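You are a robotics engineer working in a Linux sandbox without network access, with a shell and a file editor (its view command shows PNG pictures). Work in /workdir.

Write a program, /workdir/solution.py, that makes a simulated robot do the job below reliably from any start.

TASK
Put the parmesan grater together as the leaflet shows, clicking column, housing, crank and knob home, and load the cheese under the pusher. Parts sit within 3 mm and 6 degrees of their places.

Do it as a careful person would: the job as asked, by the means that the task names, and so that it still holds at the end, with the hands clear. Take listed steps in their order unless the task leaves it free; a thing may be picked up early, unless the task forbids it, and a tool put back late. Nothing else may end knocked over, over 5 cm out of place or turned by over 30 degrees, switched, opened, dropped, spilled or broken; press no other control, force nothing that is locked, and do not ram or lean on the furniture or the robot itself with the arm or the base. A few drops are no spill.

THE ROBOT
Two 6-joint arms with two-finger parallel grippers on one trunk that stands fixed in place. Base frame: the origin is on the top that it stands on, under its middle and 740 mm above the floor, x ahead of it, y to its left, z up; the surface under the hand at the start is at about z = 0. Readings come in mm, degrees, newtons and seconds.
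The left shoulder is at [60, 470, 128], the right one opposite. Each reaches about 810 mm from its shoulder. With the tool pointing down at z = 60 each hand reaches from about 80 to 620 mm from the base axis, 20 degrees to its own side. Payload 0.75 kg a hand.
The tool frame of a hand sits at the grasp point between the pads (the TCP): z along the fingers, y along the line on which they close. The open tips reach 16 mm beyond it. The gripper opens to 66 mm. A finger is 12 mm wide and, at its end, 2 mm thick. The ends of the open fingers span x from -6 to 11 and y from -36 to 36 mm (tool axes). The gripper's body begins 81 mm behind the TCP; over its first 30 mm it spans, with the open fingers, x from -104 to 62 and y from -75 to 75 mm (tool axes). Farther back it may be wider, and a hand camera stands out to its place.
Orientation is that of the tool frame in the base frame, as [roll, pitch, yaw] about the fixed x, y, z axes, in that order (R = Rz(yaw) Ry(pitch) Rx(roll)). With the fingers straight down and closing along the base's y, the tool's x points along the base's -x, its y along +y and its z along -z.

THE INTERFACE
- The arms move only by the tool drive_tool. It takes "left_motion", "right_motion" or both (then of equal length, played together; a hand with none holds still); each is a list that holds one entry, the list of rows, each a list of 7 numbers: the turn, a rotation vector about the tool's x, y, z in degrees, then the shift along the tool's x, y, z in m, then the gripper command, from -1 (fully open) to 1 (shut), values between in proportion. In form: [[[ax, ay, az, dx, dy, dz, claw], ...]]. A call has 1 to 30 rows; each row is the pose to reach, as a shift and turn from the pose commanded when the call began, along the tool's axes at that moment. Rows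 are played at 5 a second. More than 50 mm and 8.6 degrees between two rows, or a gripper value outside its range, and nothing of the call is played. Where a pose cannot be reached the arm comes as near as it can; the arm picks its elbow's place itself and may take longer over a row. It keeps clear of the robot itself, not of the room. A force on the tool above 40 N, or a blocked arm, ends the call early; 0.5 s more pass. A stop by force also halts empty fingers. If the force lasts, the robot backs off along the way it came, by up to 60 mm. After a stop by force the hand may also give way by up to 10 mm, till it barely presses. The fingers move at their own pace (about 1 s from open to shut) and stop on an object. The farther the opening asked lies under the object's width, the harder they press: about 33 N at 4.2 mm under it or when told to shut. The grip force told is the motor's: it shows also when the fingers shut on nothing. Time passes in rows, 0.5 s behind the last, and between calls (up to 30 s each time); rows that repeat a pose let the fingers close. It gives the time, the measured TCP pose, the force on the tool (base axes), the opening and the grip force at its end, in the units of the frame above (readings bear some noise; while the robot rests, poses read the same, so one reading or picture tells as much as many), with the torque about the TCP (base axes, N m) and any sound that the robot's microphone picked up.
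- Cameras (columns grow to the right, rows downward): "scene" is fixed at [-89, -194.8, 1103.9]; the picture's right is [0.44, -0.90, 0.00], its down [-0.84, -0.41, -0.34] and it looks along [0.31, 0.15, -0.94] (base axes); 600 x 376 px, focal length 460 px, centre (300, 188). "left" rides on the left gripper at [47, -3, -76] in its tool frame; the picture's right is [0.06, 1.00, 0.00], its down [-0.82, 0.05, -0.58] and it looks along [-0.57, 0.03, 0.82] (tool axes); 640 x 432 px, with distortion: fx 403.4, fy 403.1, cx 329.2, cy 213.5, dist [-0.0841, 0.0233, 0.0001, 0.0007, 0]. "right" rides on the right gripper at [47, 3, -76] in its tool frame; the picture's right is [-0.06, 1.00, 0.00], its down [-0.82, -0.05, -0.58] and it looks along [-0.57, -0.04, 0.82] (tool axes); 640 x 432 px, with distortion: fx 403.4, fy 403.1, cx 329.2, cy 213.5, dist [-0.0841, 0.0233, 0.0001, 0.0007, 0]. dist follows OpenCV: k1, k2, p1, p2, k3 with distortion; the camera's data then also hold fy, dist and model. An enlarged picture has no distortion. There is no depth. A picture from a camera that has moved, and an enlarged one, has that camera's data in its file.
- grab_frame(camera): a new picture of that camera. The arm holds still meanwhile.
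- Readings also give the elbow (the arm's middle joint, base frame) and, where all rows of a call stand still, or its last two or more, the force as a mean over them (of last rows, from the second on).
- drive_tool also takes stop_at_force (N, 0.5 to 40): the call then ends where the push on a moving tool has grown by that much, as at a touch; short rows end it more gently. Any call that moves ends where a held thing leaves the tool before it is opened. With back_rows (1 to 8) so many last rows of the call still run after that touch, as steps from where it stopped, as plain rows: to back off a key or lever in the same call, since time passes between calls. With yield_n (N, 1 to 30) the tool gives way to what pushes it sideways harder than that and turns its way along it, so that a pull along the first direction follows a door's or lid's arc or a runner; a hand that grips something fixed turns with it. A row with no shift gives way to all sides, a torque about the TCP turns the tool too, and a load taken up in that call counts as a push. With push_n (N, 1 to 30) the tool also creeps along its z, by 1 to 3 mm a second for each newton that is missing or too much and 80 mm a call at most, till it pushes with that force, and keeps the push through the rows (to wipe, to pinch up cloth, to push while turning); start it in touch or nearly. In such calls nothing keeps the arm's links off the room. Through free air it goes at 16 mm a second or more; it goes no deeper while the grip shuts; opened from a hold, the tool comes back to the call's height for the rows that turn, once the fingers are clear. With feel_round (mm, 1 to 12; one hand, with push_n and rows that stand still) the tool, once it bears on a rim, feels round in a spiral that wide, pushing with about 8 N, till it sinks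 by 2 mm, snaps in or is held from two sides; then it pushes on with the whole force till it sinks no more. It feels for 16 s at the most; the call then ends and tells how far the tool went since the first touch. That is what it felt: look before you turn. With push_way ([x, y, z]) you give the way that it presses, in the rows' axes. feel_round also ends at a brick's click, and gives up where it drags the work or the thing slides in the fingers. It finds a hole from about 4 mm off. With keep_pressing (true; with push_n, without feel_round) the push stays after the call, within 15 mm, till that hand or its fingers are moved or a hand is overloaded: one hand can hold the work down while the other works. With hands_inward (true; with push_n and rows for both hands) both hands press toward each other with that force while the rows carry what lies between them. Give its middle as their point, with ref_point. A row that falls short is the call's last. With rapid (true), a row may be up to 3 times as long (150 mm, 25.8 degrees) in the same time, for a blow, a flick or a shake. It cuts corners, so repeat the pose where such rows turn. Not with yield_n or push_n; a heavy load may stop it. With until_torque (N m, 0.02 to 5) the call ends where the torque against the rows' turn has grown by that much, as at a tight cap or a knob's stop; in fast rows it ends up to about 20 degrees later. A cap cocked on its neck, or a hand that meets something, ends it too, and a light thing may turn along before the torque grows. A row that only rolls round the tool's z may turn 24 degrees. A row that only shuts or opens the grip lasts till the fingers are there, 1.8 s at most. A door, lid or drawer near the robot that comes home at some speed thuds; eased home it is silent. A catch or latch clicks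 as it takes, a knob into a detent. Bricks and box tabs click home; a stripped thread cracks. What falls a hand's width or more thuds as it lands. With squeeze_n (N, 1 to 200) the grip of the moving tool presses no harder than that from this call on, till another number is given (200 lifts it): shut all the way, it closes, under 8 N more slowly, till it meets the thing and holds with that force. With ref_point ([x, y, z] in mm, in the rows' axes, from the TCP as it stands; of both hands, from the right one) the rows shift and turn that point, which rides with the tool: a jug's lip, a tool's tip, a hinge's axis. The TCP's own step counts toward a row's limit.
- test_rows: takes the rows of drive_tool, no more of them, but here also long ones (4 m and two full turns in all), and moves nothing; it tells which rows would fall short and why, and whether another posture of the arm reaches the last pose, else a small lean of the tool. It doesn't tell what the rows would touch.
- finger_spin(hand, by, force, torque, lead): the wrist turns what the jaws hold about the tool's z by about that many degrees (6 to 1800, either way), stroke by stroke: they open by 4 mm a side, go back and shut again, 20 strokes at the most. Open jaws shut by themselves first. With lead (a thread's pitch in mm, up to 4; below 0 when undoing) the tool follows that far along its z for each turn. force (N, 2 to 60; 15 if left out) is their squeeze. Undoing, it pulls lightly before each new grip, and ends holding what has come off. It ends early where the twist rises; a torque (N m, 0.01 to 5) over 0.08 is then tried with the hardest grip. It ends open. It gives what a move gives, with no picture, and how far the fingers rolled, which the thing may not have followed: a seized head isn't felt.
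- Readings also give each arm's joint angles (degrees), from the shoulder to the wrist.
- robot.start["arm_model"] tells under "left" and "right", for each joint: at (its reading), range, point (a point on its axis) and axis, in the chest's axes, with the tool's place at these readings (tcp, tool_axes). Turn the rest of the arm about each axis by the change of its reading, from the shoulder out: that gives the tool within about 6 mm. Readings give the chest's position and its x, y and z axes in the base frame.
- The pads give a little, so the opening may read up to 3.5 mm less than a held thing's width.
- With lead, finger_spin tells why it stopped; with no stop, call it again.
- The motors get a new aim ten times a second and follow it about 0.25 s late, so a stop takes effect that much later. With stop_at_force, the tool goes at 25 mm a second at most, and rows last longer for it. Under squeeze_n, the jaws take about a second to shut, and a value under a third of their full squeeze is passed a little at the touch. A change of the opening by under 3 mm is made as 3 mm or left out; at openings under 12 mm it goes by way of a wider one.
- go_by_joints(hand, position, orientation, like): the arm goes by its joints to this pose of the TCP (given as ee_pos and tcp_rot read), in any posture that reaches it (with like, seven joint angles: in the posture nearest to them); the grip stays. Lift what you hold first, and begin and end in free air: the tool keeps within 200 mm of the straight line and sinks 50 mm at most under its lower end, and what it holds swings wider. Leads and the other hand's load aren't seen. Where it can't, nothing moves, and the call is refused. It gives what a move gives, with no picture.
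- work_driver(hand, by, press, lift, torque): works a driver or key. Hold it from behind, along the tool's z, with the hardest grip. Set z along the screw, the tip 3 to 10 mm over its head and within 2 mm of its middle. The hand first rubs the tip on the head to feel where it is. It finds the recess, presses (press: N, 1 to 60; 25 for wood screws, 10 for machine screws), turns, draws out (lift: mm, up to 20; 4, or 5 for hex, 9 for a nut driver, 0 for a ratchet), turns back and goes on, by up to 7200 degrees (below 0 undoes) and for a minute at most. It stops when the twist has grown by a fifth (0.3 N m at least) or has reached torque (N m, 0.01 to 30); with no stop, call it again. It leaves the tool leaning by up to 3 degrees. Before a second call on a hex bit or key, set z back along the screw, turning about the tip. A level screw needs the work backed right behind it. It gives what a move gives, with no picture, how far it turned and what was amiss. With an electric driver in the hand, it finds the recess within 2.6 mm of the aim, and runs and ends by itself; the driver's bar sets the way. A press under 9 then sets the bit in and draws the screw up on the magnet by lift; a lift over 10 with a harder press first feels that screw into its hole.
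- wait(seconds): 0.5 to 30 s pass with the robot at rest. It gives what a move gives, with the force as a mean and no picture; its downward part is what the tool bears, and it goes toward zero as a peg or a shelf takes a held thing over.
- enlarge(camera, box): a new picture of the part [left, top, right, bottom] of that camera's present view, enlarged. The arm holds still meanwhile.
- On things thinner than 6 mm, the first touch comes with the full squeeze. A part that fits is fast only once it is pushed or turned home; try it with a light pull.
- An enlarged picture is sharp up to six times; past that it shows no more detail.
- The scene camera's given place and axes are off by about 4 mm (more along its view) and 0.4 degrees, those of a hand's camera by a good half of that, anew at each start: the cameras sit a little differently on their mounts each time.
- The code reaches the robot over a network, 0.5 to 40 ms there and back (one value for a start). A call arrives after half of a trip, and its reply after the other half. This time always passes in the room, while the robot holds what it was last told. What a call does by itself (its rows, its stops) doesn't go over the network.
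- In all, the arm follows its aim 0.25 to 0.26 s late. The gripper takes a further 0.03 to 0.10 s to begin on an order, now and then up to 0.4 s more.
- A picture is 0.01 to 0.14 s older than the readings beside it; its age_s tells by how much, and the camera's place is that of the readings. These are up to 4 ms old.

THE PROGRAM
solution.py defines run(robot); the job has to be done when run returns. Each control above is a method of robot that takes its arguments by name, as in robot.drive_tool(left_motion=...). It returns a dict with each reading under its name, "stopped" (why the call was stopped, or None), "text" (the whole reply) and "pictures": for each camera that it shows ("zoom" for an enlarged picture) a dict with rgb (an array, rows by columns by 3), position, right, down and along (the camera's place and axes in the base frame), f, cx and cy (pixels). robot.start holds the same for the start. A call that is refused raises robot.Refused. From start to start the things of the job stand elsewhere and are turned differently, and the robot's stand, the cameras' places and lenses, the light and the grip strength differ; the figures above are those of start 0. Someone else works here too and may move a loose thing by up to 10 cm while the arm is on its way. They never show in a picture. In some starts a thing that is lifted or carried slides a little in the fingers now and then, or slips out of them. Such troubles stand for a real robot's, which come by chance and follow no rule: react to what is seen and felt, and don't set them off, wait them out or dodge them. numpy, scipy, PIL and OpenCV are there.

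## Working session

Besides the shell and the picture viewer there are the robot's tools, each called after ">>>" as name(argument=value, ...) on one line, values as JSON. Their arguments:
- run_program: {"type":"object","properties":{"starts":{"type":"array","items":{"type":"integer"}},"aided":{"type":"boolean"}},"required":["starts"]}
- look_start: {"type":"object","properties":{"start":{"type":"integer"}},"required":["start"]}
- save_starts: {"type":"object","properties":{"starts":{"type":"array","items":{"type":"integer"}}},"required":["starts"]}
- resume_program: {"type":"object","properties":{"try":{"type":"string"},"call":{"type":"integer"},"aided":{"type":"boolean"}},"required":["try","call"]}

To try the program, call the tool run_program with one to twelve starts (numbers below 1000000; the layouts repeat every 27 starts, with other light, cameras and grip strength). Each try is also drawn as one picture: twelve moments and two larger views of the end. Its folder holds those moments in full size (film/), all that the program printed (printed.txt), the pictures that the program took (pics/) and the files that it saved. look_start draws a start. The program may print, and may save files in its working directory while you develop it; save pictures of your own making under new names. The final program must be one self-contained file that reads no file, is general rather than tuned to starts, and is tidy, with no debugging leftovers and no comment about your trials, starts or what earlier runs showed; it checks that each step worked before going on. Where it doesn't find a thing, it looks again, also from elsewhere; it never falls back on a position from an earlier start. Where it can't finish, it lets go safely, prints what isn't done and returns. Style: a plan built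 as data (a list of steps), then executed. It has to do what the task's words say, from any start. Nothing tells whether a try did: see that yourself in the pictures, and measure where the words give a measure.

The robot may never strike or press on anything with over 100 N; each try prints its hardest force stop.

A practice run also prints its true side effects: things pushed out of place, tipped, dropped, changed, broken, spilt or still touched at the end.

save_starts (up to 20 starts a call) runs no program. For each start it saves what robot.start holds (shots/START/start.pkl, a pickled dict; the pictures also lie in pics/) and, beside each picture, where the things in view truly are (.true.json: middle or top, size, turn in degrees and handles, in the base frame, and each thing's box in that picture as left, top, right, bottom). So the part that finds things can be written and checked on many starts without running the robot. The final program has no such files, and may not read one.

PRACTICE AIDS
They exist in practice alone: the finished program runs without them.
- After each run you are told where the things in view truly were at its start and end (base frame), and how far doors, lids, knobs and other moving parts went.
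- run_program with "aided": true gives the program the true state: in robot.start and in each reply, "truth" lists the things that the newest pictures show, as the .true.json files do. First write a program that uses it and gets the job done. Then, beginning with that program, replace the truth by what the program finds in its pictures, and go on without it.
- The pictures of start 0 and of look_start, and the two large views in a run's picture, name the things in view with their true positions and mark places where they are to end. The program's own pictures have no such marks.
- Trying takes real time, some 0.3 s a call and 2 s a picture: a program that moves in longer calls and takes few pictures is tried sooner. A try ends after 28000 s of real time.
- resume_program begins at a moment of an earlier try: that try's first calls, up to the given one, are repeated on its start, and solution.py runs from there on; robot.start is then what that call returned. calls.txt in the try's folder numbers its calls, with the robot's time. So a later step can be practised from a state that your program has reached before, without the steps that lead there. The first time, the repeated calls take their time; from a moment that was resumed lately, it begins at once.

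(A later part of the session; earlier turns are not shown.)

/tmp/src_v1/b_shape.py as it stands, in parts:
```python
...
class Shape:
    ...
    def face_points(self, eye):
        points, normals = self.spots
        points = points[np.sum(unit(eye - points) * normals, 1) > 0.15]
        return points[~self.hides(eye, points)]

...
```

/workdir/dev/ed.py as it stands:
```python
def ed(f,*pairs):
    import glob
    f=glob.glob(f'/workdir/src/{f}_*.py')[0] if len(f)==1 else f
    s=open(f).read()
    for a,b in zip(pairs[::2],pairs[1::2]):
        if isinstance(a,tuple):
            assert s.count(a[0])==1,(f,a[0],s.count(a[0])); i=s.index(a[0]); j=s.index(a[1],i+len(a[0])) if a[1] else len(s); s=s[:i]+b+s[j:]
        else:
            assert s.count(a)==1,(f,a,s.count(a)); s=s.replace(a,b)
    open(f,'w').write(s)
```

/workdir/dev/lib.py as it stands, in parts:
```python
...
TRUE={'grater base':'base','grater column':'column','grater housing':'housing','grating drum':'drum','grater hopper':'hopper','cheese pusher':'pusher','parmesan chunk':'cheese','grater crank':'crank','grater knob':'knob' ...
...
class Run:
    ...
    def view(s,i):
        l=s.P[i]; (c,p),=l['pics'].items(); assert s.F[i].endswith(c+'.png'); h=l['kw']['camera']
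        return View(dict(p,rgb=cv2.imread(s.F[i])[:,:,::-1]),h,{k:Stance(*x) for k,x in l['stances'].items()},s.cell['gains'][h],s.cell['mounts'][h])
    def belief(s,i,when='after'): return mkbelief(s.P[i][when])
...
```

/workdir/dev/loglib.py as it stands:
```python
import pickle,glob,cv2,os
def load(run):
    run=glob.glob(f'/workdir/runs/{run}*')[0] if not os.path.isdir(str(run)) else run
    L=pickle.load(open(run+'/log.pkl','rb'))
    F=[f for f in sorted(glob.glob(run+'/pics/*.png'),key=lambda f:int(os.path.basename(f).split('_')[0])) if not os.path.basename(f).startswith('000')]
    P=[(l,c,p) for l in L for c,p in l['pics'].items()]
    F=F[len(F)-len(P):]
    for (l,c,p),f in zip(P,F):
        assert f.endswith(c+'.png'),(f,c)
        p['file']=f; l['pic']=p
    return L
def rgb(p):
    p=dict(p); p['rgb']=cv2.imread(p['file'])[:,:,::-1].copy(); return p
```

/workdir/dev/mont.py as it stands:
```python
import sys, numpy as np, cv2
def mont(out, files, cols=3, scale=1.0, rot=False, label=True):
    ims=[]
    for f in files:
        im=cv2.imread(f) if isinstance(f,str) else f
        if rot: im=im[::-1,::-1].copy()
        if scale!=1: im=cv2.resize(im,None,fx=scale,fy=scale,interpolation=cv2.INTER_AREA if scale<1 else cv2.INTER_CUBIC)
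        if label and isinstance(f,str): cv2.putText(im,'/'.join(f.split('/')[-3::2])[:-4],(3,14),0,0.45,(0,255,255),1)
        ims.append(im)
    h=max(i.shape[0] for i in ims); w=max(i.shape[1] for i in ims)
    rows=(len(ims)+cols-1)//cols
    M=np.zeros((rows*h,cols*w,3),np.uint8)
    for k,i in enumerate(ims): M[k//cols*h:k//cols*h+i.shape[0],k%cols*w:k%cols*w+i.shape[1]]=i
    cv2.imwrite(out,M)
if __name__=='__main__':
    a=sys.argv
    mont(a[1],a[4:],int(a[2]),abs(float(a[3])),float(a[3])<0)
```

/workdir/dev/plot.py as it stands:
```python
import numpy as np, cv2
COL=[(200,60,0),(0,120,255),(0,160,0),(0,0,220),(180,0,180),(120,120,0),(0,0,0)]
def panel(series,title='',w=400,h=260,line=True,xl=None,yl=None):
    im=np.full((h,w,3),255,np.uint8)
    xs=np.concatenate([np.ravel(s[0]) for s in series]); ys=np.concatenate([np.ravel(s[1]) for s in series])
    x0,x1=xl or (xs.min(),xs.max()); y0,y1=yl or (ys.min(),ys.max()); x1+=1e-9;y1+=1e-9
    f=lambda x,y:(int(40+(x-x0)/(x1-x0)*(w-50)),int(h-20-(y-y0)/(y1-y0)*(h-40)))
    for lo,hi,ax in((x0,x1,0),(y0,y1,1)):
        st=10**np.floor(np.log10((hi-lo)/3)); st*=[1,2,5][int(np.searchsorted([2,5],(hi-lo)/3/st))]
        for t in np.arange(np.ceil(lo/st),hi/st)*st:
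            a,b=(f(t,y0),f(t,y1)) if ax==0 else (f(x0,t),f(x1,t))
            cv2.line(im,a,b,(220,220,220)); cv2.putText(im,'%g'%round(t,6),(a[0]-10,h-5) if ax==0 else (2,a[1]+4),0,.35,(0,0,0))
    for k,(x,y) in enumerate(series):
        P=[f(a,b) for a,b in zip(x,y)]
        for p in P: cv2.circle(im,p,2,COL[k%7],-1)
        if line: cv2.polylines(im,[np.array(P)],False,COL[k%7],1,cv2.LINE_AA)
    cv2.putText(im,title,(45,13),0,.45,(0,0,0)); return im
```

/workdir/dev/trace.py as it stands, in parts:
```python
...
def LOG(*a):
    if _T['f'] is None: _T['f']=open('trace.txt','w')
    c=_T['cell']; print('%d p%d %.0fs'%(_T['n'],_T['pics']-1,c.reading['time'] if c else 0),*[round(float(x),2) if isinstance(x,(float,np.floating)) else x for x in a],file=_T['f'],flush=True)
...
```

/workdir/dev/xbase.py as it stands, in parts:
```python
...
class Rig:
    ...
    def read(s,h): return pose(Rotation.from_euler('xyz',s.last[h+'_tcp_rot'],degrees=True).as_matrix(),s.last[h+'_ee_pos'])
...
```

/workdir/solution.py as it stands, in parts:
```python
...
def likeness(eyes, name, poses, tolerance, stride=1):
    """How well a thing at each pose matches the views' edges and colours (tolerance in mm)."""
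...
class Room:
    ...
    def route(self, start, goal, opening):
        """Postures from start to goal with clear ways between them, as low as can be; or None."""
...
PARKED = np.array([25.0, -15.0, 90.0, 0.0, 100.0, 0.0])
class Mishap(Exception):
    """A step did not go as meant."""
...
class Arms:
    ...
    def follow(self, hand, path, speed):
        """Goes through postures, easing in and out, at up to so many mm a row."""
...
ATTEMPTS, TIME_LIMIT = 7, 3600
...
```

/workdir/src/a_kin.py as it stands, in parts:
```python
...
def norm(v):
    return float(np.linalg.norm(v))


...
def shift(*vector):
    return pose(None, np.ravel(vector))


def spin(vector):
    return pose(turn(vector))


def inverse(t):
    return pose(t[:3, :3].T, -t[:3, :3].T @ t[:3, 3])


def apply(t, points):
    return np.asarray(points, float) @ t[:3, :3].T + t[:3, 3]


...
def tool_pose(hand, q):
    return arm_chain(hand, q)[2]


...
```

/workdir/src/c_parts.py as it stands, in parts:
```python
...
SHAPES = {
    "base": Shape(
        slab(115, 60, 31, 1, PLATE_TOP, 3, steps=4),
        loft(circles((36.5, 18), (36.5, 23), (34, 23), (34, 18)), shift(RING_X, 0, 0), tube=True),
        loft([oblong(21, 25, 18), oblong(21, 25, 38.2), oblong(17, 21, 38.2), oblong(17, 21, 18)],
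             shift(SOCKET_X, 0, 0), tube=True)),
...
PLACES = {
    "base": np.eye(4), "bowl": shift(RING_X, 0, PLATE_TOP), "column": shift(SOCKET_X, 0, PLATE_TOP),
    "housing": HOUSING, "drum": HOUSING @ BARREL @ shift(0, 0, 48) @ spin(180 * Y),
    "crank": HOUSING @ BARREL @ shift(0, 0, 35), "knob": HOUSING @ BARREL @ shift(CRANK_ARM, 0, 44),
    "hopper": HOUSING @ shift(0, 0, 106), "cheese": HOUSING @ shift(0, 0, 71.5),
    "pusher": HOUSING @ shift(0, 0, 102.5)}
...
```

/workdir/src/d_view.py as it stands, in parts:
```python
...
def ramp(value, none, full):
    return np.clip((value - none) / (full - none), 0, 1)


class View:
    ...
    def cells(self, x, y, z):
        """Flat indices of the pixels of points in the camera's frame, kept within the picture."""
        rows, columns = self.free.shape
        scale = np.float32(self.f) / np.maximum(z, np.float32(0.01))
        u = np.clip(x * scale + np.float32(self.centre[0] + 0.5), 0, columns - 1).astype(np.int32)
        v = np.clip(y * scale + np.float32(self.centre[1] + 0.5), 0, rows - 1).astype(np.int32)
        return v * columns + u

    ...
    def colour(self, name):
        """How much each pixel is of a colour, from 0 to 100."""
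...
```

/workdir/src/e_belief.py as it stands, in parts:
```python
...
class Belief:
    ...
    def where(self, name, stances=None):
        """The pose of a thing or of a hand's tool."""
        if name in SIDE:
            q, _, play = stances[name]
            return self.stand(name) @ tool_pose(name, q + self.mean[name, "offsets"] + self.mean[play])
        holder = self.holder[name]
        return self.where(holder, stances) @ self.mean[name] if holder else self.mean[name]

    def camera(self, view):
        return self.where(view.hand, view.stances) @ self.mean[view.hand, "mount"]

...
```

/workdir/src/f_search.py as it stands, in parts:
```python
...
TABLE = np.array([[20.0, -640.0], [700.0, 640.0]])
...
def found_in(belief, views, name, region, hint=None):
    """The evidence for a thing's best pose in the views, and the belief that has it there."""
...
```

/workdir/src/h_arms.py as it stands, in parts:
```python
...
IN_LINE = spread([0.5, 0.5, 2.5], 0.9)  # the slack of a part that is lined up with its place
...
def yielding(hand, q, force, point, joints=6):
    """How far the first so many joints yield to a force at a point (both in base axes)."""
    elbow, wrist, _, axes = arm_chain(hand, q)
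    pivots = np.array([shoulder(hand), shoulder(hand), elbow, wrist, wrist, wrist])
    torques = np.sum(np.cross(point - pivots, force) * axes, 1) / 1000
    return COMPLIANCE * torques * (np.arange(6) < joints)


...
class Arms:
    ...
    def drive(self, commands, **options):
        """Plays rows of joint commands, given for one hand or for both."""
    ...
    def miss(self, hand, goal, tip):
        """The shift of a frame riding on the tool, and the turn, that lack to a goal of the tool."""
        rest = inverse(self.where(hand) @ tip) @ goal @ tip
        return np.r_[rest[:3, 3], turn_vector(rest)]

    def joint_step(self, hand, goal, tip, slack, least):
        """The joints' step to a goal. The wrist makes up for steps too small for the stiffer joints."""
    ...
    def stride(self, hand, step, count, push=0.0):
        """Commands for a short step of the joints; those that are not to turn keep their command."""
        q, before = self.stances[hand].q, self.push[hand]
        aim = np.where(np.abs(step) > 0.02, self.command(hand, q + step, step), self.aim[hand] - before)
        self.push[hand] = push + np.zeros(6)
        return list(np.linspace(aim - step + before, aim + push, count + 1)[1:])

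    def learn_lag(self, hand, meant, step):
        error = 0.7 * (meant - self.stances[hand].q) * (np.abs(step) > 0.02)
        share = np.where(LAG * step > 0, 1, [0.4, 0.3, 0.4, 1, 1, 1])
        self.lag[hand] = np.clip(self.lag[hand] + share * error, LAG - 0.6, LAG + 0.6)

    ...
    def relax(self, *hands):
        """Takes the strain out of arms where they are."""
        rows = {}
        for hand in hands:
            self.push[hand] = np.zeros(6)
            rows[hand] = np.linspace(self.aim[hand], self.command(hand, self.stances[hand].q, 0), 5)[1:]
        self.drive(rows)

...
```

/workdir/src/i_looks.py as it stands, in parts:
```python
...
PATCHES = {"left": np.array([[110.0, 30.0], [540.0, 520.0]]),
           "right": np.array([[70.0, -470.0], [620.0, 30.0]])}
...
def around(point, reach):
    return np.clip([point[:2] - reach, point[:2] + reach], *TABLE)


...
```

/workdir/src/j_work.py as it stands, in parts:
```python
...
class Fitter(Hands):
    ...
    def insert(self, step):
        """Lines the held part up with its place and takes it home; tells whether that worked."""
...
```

```bash
cd /workdir; cat > dev/col.py <<'EOF'
from lib import *
import re
n=sys.argv[1]
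for r in sorted(glob.glob('/workdir/runs/01[67]_*')):
    if not os.path.exists(r+'/log.pkl'): continue
    R=Run(r); tr=open(r+'/trace.txt').read(); ps=[]
    for l in re.findall(r'find %s 0.[4-9]\d* \[([\d, ]+)\]'%n,tr):
        if l.count(',')<3: ps+=eval(l+',')
    ps=sorted(set(ps))[:3]+[int(p) for p in re.findall(r'track p(\d+) \w+ %s \w+ \[0.[7-9]'%n,tr)][:5]
    C=[];W=[]
    for p in ps:
        v=R.view(p); B=R.belief(p)
        if n not in B.holder: continue
        cam,wh=B.camera(v),B.where(n,v.stances)
        pts=apply(wh,SHAPES[n].face_points(apply(inverse(wh),cam[:3,3]))); cells=v.cells(*apply(inverse(cam),pts).T); cells=cells[v.free.ravel()[cells]>0]
        im=cv2.GaussianBlur(v.image*v.gains,(0,0),1.0)+4; tb=v.colour('table')>0
        k=150/np.clip(np.percentile(im.max(2)[tb][::16],70),100,220) if tb.mean()>.02 else 1
        f=lambda c:np.column_stack([np.log(c[:,0]/c[:,1]),np.log(c[:,2]/c[:,1]),c.max(1)*k])
        C.append(f(im.reshape(-1,3)[cells])); W.append(f(im[v.colour('wood')>80][::50]))
    if not C: continue
    C=np.vstack(C); W=np.vstack(W); d=C[C[:,2]<(110 if n=='cheese' else 70)]; b=C[C[:,2]>=(110 if n=='cheese' else 70)]
    P=lambda c:' '.join(str(np.percentile(c[:,i],[10,50,90]).round(2 if i<2 else 0)) for i in range(3)) if len(c) else ''
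    print(r[-2:],'dark',len(d),P(d),'| bright',len(b),P(b),'| wood',np.median(W,0)[:2],flush=True)
EOF
cd dev; (timeout 500 python col.py cheese > /tmp/c1 2>&1 &) ; timeout 500 python col.py crank; sleep 3; cat /tmp/c1
```

```text
t1 dark 384 [0.01 0.09 0.2 ] [-0.23 -0.09 -0.02] [30. 41. 60.] | bright 238 [0.05 0.07 0.1 ] [-0.17 -0.13 -0.05] [ 76. 144. 201.] | wood [ 0.3  -0.43]
13 dark 632 [-0.04  0.06  0.1 ] [-0.12 -0.07  0.02] [28. 39. 58.] | bright 187 [-0.05  0.06  0.07] [-0.07 -0.06  0.02] [72. 75. 86.] | wood [ 0.3  -0.43]
14 dark 815 [-0.06  0.06  0.12] [-0.1  -0.05  0.03] [28. 42. 63.] | bright 147 [-0.1   0.03  0.14] [-0.1  -0.03  0.05] [ 72.  78. 119.] | wood [ 0.29 -0.43]
18 dark 907 [-0.06  0.06  0.1 ] [-0.13 -0.06  0.03] [25. 43. 64.] | bright 58 [-0.09  0.06  0.25] [-0.29 -0.06  0.05] [ 71.  82. 104.] | wood [ 0.28 -0.43]
t3 dark 507 [0.03 0.06 0.22] [-0.26 -0.07 -0.01] [27. 43. 63.] | bright 139 [0.04 0.06 0.26] [-0.31 -0.06 -0.04] [ 75.  81. 109.] | wood [ 0.29 -0.4 ]
t5 dark 498 [0.04 0.08 0.24] [-0.29 -0.09 -0.03] [28. 40. 62.] | bright 87 [-0.04  0.06  0.18] [-0.18 -0.06  0.02] [ 72.  76. 117.] | wood [ 0.31 -0.44]
t7 dark 659 [0.04 0.09 0.27] [-0.29 -0.08 -0.04] [27. 46. 65.] | bright 155 [-0.03  0.06  0.26] [-0.31 -0.06 -0.01] [ 71.  74. 105.] | wood [ 0.29 -0.41]
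28 dark 432 [0.04 0.08 0.22] [-0.27 -0.08 -0.03] [28. 47. 67.] | bright 207 [0.04 0.07 0.09] [-0.17 -0.12 -0.03] [ 71. 119. 188.] | wood [ 0.31 -0.44]
37 dark 893 [-0.1   0.03  0.07] [-0.11 -0.03  0.05] [29. 43. 62.] | bright 111 [-0.1   0.01  0.21] [-0.28 -0.01  0.06] [ 71.  77. 111.] | wood [ 0.26 -0.4 ]
40 dark 669 [-0.06  0.05  0.07] [-0.09 -0.05  0.03] [29. 40. 66.] | bright 115 [-0.09  0.04  0.05] [-0.04 -0.04  0.05] [71. 74. 99.] | wood [ 0.29 -0.42]
42 dark 692 [-0.02  0.06  0.1 ] [-0.13 -0.07  0.01] [30. 45. 64.] | bright 133 [-0.03  0.07  0.26] [-0.33 -0.07 -0.  ] [ 72.  82. 118.] | wood [ 0.29 -0.42]
47 dark 423 [0.04 0.07 0.18] [-0.2  -0.08 -0.05] [31. 44. 62.] | bright 206 [0.04 0.06 0.24] [-0.3  -0.07 -0.05] [75. 81. 95.] | wood [ 0.27 -0.41]
48 dark 479 [0.04 0.07 0.25] [-0.29 -0.08 -0.05] [30. 50. 63.] | bright 234 [0.04 0.09 0.19] [-0.23 -0.19 -0.05] [ 79. 144. 156.] | wood [ 0.27 -0.41]
49 dark 704 [-0.02  0.07  0.17] [-0.14 -0.05  0.02] [27. 45. 62.] | bright 24 [-0.11  0.04  0.24] [-0.27 -0.02  0.07] [ 73.  80. 113.] | wood [ 0.29 -0.38]
50 dark 542 [-0.06  0.04  0.09] [-0.08 -0.04  0.05] [28. 45. 67.] | bright 105 [-0.08  0.04  0.05] [-0.05 -0.03  0.06] [ 70.  72. 103.] | wood [ 0.28 -0.41]
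53 dark 563 [0.05 0.1  0.29] [-0.35 -0.08 -0.02] [29. 43. 60.] | bright 171 [0.   0.05 0.23] [-0.25 -0.04  0.  ] [ 72.  74. 109.] | wood [ 0.28 -0.42]
73 dark 461 [0.05 0.11 0.26] [-0.35 -0.12 -0.06] [30. 40. 64.] | bright 137 [0.04 0.05 0.25] [-0.31 -0.07 -0.05] [71. 77. 92.] | wood [ 0.29 -0.42]
t1 dark 14 [0.2  0.22 0.24] [-0.53 -0.48 -0.44] [ 92. 102. 108.] | bright 196 [0.07 0.11 0.2 ] [-0.44 -0.36 -0.09] [120. 165. 216.] | wood [ 0.29 -0.38]
14 dark 183 [0.24 0.26 0.28] [-0.53 -0.5  -0.47] [ 85.  98. 106.] | bright 586 [0.13 0.14 0.24] [-0.5  -0.41 -0.38] [124. 156. 219.] | wood [ 0.3  -0.41]
18 dark 425 [0.12 0.17 0.2 ] [-0.5  -0.45 -0.38] [ 66.  86. 105.] | bright 585 [0.03 0.09 0.14] [-0.43 -0.35 -0.29] [121. 173. 200.] | wood [ 0.28 -0.42]
t3 dark 177 [0.08 0.17 0.2 ] [-0.49 -0.44 -0.3 ] [ 81. 100. 108.] | bright 739 [0.09 0.12 0.15] [-0.42 -0.36 -0.34] [127. 200. 218.] | wood [ 0.29 -0.41]
t5 dark 328 [0.12 0.21 0.25] [-0.56 -0.48 -0.37] [ 62.  86. 104.] | bright 552 [0.12 0.14 0.15] [-0.43 -0.4  -0.36] [120. 173. 228.] | wood [ 0.32 -0.44]
t7 dark 96 [0.17 0.23 0.26] [-0.53 -0.49 -0.42] [ 82. 102. 109.] | bright 504 [0.12 0.13 0.15] [-0.42 -0.38 -0.36] [150. 199. 238.] | wood [ 0.29 -0.41]
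28 dark 169 [0.16 0.23 0.26] [-0.54 -0.49 -0.38] [ 69.  97. 107.] | bright 551 [0.11 0.13 0.2 ] [-0.47 -0.4  -0.36] [127. 191. 235.] | wood [ 0.3  -0.42]
37 dark 190 [0.18 0.22 0.28] [-0.57 -0.47 -0.42] [ 85. 100. 108.] | bright 609 [0.09 0.11 0.17] [-0.44 -0.38 -0.36] [119. 194. 211.] | wood [ 0.29 -0.42]
40 dark 169 [0.08 0.2  0.27] [-0.55 -0.46 -0.08] [ 38.  97. 108.] | bright 789 [0.05 0.13 0.2 ] [-0.48 -0.39 -0.35] [114. 165. 199.] | wood [ 0.28 -0.41]
42 dark 94 [0.17 0.28 0.31] [-0.61 -0.56 -0.46] [ 86.  98. 107.] | bright 424 [0.05 0.13 0.27] [-0.54 -0.4  -0.36] [119. 182. 208.] | wood [ 0.3  -0.42]
47 dark 0  | bright 136 [0.02 0.03 0.09] [-0.38 -0.29 -0.27] [150. 219. 220.] | wood [ 0.28 -0.42]
48 dark 81 [0.18 0.24 0.27] [-0.52 -0.5  -0.44] [ 86. 101. 109.] | bright 713 [0.05 0.08 0.23] [-0.51 -0.35 -0.32] [116. 182. 213.] | wood [ 0.28 -0.42]
49 dark 143 [0.16 0.2  0.26] [-0.52 -0.47 -0.41] [ 84. 102. 108.] | bright 640 [0.14 0.15 0.24] [-0.49 -0.41 -0.38] [120. 183. 218.] | wood [ 0.32 -0.41]
50 dark 287 [0.13 0.25 0.27] [-0.56 -0.52 -0.39] [ 83.  93. 107.] | bright 721 [0.11 0.12 0.15] [-0.51 -0.37 -0.35] [116. 180. 196.] | wood [ 0.29 -0.4 ]
53 dark 66 [0.24 0.25 0.28] [-0.55 -0.52 -0.5 ] [ 93. 105. 109.] | bright 993 [0.07 0.12 0.25] [-0.53 -0.4  -0.32] [121. 178. 210.] | wood [ 0.28 -0.42]
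73 dark 14 [0.22 0.23 0.24] [-0.53 -0.5  -0.5 ] [ 93. 103. 107.] | bright 575 [0.09 0.13 0.23] [-0.51 -0.41 -0.36] [121. 187. 207.] | wood [ 0.28 -0.43]
```

```bash
cd /workdir; cat > /tmp/e.py <<'EOF'
import sys; sys.path.insert(0,'/workdir/dev')
from ed import ed
ed('d','''            "shaded yellow": lambda''','''            "dull yellow": lambda: (ramp(red + 0.6 * blue, 0, -0.06) * ramp(blue, -0.15, -0.22)
                                    * ramp(red, -0.1, 0) * ramp(light, 45, 65)),
            "shaded yellow": lambda''',
'''            "steel": lambda''','''            "glossy black": lambda: np.maximum(rules["black"](), 0.55 * rules["pale"]()),
            "steel": lambda''')
ed('c','''"crank": "black", "knob": "red", "hopper": "red", "cheese": "yellow", "pusher": "pale",
           "wide board"''','''"crank": "glossy black", "knob": "red", "hopper": "red", "cheese": "dull yellow",
           "pusher": "pale", "wide board"''')
ed('f','''"small board": ((0, 0, 6), "wood", 50)}''','''"small board": ((0, 0, 6), "wood", 50), "cheese": ((0, 0, 15.5), "yellow", 8)}''')
ed('h',('''        axis, clicks, force, backing =''','''    def relax('''),'''        axis, clicks, force, backing = (goal @ tip)[:3, 2], self.clicks, 0.0, 8.0
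        short = -self.miss(hand, goal, tip)[2]
        braced = self.where(brace or hand)[:3, 3]  # DEV
        for _ in range(70):
            if short < 1 or force > limit or self.clicks > clicks:
                break
            q, length = self.stances[hand].q, min(pace, short + 0.5)
            step = self.joint_step(hand, shift((short - length) * axis) @ goal, tip, IN_LINE, 0.06)
            point = apply(tool_pose(hand, q), tip[:3, 3])
            rows = {hand: self.stride(hand, step, 2, yielding(hand, q, -force * axis, point))}
            if brace:
                rows[brace] = self.stride(brace, np.zeros(6), 2, yielding(
                    brace, self.stances[brace].q, (force + backing) * axis, self.where(brace)[:3, 3]))
            self.drive({side: qs + qs[-1:] * (2 if force or brace else 0) for side, qs in rows.items()})
            before, short = short, -self.miss(hand, goal, tip)[2]
            LOG("feed", hand, short, "F", force, self.miss(hand, goal, tip)[[0, 1, 3, 4]], np.array(self.reading.get(hand + "_mean force", [])), *((axis @ (self.where(brace)[:3, 3] - braced), backing, np.array(self.reading.get(brace + "_mean force", []))) if brace else ()))  # DEV
            efforts = np.array([self.reading.get(side + "_mean force", 0 * Z) for side in rows])
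            if np.linalg.norm(efforts, axis=1).max() > 35:
                break
            backing = np.clip(backing + np.clip(0.7 * axis @ efforts.sum(0), -3, 6), 4, 30)
            if before - short < 0.35 * length:
                force += 3.0
            elif before - short > 0.7 * length:
                if not force:
                    self.learn_lag(hand, q + step, step)
                force = max(0.0, force - 1.5)
        return short

''')
EOF
python /tmp/e.py
cat > dev/refind.py <<'EOF'
from lib import *
import re
n=sys.argv[1]
for r in sorted(sum((glob.glob('/workdir/runs/'+g) for g in sys.argv[2:]),[])):
    if not os.path.exists(r+'/log.pkl'): continue
    R=Run(r); tr=open(r+'/trace.txt').read(); out=[]
    for k,(s,l) in enumerate(re.findall(r'find %s ([\d.]+) \[([\d, ]+)\]'%n,tr)):
        ps=eval(l+',')
        if k>0 and float(s)>.55: continue
        B=R.belief(ps[-1]); V=[R.view(p) for p in ps]; V=[v for v in V if all(x.play in B.mean for x in v.stances.values())]
        if not V: continue
        T={}
        for e in R.log:
            for t in e['r'].get('truth',[]): T[TRUE.get(t['name'])]=t
            if e is R.P[ps[-1]]: break
        reg=np.clip(PATCHES[V[-1].hand]+[[-40],[40]],*TABLE) if len(ps)>4 or n not in B.holder else around(apply(B.where(n),SHAPES[n].middle),60)
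        sc,b=found_in(B,V,n,reg)
        out.append('%d: %s>%.2f %s'%(len(V),s,sc,round(norm(apply(b.where(n),SHAPES[n].middle)-T[n]['centre'])) if sc and n in T else ''))
    print(n,r[-2:],' | '.join(out),flush=True)
EOF
cd dev; (timeout 560 python refind.py cheese '01[67]_*' > /tmp/c1 2>&1 &) ; timeout 560 python refind.py crank '01[67]_*'; sleep 5; cat /tmp/c1
```

```text
crank t1 12: 0.59>0.59 7
crank 13 12: 0.65>0.65 7
crank 14 12: 0.54>0.54 6
crank 18 12: 0.56>0.57 10
crank 23 12: 0.63>0.63 6
crank t3 12: 0.62>0.63 3
crank t5 12: 0.61>0.61 4 | 2: 0.35>0.53 4
crank t7 12: 0.55>0.53 5
crank 28 12: 0.64>0.64 5
crank 37 12: 0.64>0.64 7 | 2: 0.38>0.62 7
crank 40 12: 0.65>0.65 6
crank 42 12: 0.54>0.54 7 | 2: 0.53>0.53 7 | 3: 0.49>0.51 7 | 4: 0.54>0.55 7
crank 47 12: 0.62>0.62 8 | 2: 0.55>0.62 8 | 2: 0.53>0.66 8
crank 48 12: 0.56>0.61 7
crank 49 12: 0.64>0.64 3
crank 50 12: 0.53>0.53 7
crank 53 12: 0.64>0.65 1
crank 73 12: 0.7>0.71 4
cheese t1 10: 0.67>0.68 6
cheese 13 10: 0.63>0.59 6 | 2: 0.39>0.59 2
cheese 14 10: 0.57>0.58 4
cheese 18 10: 0.67>0.67 15
cheese 23 10: 0.68>0.68 2
cheese t3 10: 0.62>0.68 4
cheese t5 10: 0.66>0.72 5
cheese t7 10: 0.48>0.55 9
cheese 28 10: 0.64>0.67 5
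cheese 37 10: 0.57>0.66 2 | 2: 0.55>0.57 3
cheese 40 10: 0.66>0.67 2
cheese 42 10: 0.57>0.61 2
cheese 47 10: 0.72>0.72 7
cheese 48 10: 0.55>0.65 3
cheese 49 10: 0.27>0.58 9 | 8: 0.55>0.67 8 | 2: 0.46>0.64 8 | 3: 0.47>0.65 8 | 4: 0.38>0.57 8 | 8: 0.0>0.00  | 9: 0.46>0.67 9
cheese 50 10: 0.58>0.70 1
```

```bash
cd /workdir; cat /tmp/c1 | tail -2; cat > dev/final.py <<'EOF'
from lib import *
for r in sorted(sum((glob.glob('/workdir/runs/'+g) for g in sys.argv[1:]),[])):
    if not os.path.exists(r+'/log.pkl'): continue
    L=pickle.load(open(r+'/log.pkl','rb')); T={}; bowl=[]
    for e in L:
        for t in e['r'].get('truth',[]):
            T[TRUE.get(t['name'])]=t
    b=T['base']; base=shift(b['centre'][0],b['centre'][1],0)@spin(b['yaw']*Z); out=[]
    for n in PLACES:
        if n in T and n!='base':
            d=apply(inverse(base),np.array(T[n]['centre']))-apply(PLACES[n],SHAPES[n].middle)
            if norm(d)<20: out.append('%s %.1f %.1f %.1f /%.0f'%(n[:3],*d,T[n]['tilt']))
    print(r[-2:],' | '.join(out))
print(T['bowl'])
EOF
cd dev; python final.py '01[567]_*'
```

```text
cheese 53 10: 0.74>0.75 5
cheese 73 10: 0.57>0.59 4
12 bow -0.9 0.6 -0.5 /0 | col -0.4 0.2 -0.0 /0 | hou -0.4 0.2 -0.0 /0 | dru -0.3 -0.0 -0.0 /90 | cra -0.6 -3.3 -0.0 /90 | kno -0.5 -5.6 -0.0 /90 | hop -0.3 -0.8 -0.0 /0 | che 0.6 1.3 -0.0 /3
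t2 bow -0.8 -1.0 -0.5 /0 | col -0.4 0.0 0.0 /0 | hou -0.4 0.0 0.0 /0 | dru -0.4 0.0 0.0 /90 | cra -0.9 2.0 0.0 /90 | kno -0.9 4.0 0.0 /90 | hop -0.4 0.0 0.0 /0 | che -1.4 0.0 0.0 /0
t8 bow -1.7 1.0 -0.5 /0 | col -0.8 0.2 0.0 /0 | hou -0.8 0.2 0.0 /0 | dru 0.1 0.7 0.0 /90 | cra -0.8 1.7 0.0 /90 | kno 0.2 2.9 0.0 /90 | hop -0.8 0.2 0.0 /0 | che -2.6 -1.1 0.0 /1
t1 bow -0.9 0.6 -0.5 /0 | col -0.4 0.2 -0.0 /0 | hou -0.4 0.2 -0.0 /0 | dru 0.7 0.0 -0.0 /90 | cra -0.8 -0.3 -0.0 /90
13 bow 0.3 -0.1 -0.5 /0 | col -0.4 -0.3 0.0 /0 | hou -0.4 -0.3 0.0 /0 | dru 0.4 0.1 0.0 /90 | cra -0.3 1.9 0.0 /90
14 bow -2.0 1.3 -0.5 /0 | col -0.9 0.5 -0.0 /0 | hou -0.9 0.5 -0.0 /0 | dru -1.0 0.3 -0.0 /90 | cra -0.7 0.9 -0.0 /90 | kno -0.6 2.3 -0.0 /90 | hop -0.6 -0.5 -0.0 /0 | che -2.2 1.1 -0.0 /0 | pus -0.6 -0.5 -0.5 /0
18 bow 0.5 0.4 -0.5 /0 | col 0.2 0.4 0.0 /0 | hou 0.2 0.4 0.0 /0 | dru -0.7 -0.5 0.0 /90 | cra -1.5 -0.5 0.0 /90 | kno -0.3 -0.2 0.0 /90 | hop -0.8 0.2 0.0 /0 | che -0.8 0.2 0.0 /90 | pus -1.0 1.2 0.5 /0
23 bow 2.1 0.1 -0.5 /0 | col -0.3 -0.1 0.0 /0
t3 bow 0.1 1.7 -0.5 /0 | col -0.4 0.2 -0.0 /0 | hou -0.4 0.2 -0.0 /0 | dru -0.3 -0.0 -0.0 /90 | cra -0.8 0.7 -0.0 /90 | kno -0.9 2.3 -0.0 /90 | hop -1.4 0.1 -0.0 /0 | che -0.4 1.2 -0.0 /87 | pus -1.5 2.1 0.5 /3
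t5 bow -2.1 1.0 -0.5 /0 | col -1.2 -0.7 0.0 /0 | hou -1.2 -0.7 0.0 /0 | dru -0.3 -0.9 0.0 /90 | cra -0.9 -0.3 0.0 /90 | kno -0.3 0.5 0.0 /90 | hop -0.2 -1.0 0.0 /0 | che -2.1 -0.4 0.0 /90 | pus -1.6 1.5 0.5 /4
t7 bow 1.2 1.0 -0.5 /0 | col -0.3 0.1 0.0 /0 | hou -0.3 0.1 0.0 /0 | dru -1.4 -0.6 0.0 /90 | cra -1.7 -0.2 0.0 /90 | kno -0.7 -1.1 0.0 /90 | hop -0.3 0.1 0.0 /0 | che 0.8 1.0 0.0 /3 | pus -0.2 2.1 0.5 /3
28 bow -1.8 -0.4 -0.5 /0 | col -0.4 0.2 -0.0 /0 | hou -0.4 0.2 -0.0 /0 | dru -0.3 -0.0 -0.0 /90 | cra -0.8 -0.3 -0.0 /90 | kno -0.7 -0.7 -0.0 /90 | hop 0.6 0.3 -0.0 /0 | che 1.6 1.3 -0.0 /4 | pus 0.5 2.3 0.5 /4
37 bow -1.3 1.8 -0.5 /0 | col -0.3 -0.7 0.0 /0 | hou -0.3 -0.7 0.0 /0 | dru 0.5 -0.7 0.0 /90 | cra -1.1 0.3 0.0 /90 | kno -0.7 0.9 0.0 /90 | hop -0.3 -0.7 0.0 /0 | che 0.9 -1.4 0.0 /0 | pus 0.3 0.5 -0.5 /0
40 bow -1.3 -2.5 -0.5 /0 | col -0.4 -0.3 0.0 /0 | hou -0.4 -0.3 0.0 /0 | dru -0.5 -0.1 0.0 /90 | cra -0.9 -0.3 0.0 /90 | kno -0.5 -0.7 0.0 /90 | hop -1.4 -0.5 0.0 /0 | che -2.2 -1.7 0.0 /2 | pus -1.2 -1.5 0.5 /2
42 bow -0.5 1.3 -0.5 /0 | col -0.4 0.3 0.0 /0 | hou -0.4 0.3 0.0 /0 | dru 0.4 -0.1 0.0 /90 | cra -1.1 -0.7 0.0 /90 | kno -0.7 -0.3 0.0 /90 | hop 0.6 0.1 0.0 /0 | che -0.8 -1.7 0.0 /2 | pus 0.1 -1.9 -0.5 /2
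47 bow -0.9 1.7 -0.5 /0 | col -0.2 -0.4 0.0 /0 | hou -0.2 -0.4 0.0 /0 | dru 0.8 -0.1 0.0 /90
48 bow -0.5 0.5 -0.5 /0 | col 0.4 -0.2 0.0 /0 | hou 0.4 -0.2 0.0 /0 | dru 0.2 -0.4 0.0 /90 | cra -0.5 -1.3 0.0 /90 | kno -0.3 -1.6 0.0 /90 | hop 0.2 -1.1 0.0 /0 | che 0.2 -1.1 0.0 /2 | pus 1.0 -2.3 0.5 /2
49 bow -1.9 -0.6 -0.5 /0 | col -0.3 0.8 0.0 /0 | hou -0.3 0.8 0.0 /0 | dru -0.3 0.0 0.0 /90 | cra -0.7 2.3 0.0 /90 | kno -0.6 3.6 0.0 /90 | hop 0.7 0.7 0.0 /0 | che -1.2 1.8 0.0 /2 | pus -0.3 0.8 0.5 /2
50 bow -0.9 -0.1 -0.5 /0 | col -0.3 -0.1 0.0 /0 | hou -0.3 -0.1 0.0 /0 | dru 0.6 0.7 0.0 /90 | cra -0.6 -0.7 0.0 /90 | kno 0.5 -1.8 0.0 /90 | hop -0.3 -0.1 0.0 /0 | che 0.6 1.0 0.0 /91 | pus 0.8 -1.0 -0.5 /1
53 bow 2.2 0.3 -0.5 /0 | col -0.4 -0.3 -0.0 /0 | hou -0.4 -0.3 -0.0 /0 | dru 0.6 -0.3 -0.0 /90 | cra -0.9 -1.4 -0.0 /90 | kno 0.1 -1.2 -0.0 /90 | hop -0.4 -0.3 -0.0 /0 | che 1.6 -2.2 -0.0 /0 | pus 0.6 -1.2 0.5 /0
73 bow 0.1 1.5 -0.5 /0 | col -0.4 0.5 0.0 /0 | hou -0.4 0.5 0.0 /0 | dru -0.4 0.3 0.0 /90 | cra -0.9 0.1 0.0 /90 | kno -0.8 -0.4 0.0 /90 | hop -1.4 -0.6 0.0 /0 | che -0.4 -0.5 0.0 /3 | pus -1.3 -1.6 0.5 /3
{'name': 'cheese bowl', 'centre': [277.0, 126.0, 41.0], 'size': [96.0, 96.0, 47.0], 'yaw': -51.0, 'tilt': 0, 'foot_top_z': [18.0, 65.0]}
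```

```bash
cd /workdir; cat > /tmp/e.py <<'EOF'
import sys; sys.path.insert(0,'/workdir/dev')
from ed import ed
ed('f','''    scores = likeness(eyes, name, poses, coarse, stride=2)
''','''    scores = np.concatenate([likeness(eyes, name, batch, coarse, stride=2)
                             for batch in np.array_split(poses, 1 + len(poses) // 3000)])
''')
ed('h',('''        if path is None and goal is not None:''','''        self.follow(hand, path, 32'''),'''        if path is None and goal is not None:
            room, q = self.room(hand), self.stances[hand].q
            path = room.route(q, goal, opening)
            if not path and goal is not PARKED:
                legs = [room.route(q, PARKED, opening), room.route(PARKED, goal, opening)]
                path = all(legs) and legs[0] + legs[1]
        if not path:
            raise Mishap(f"there is no clear way for the {hand} arm")
''')
ed('j','return aside < 3 and abs(height) < 3 and angle < 5.5','return aside < 3.5 and abs(height) < 3 and angle < 5.5','ATTEMPTS, TIME_LIMIT = 7, 3600','ATTEMPTS, TIME_LIMIT = 9, 3600')
EOF
python /tmp/e.py; cat src/*.py dev/trace.py > solution.py; python -c "import ast;ast.parse(open('solution.py').read())"; (while true; do free -m | awk '/Mem/{print $3}' >> /tmp/mem.log; sleep 20; done >/dev/null 2>&1 & echo $! > /tmp/mem.pid)
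```

```text
(no output)
```

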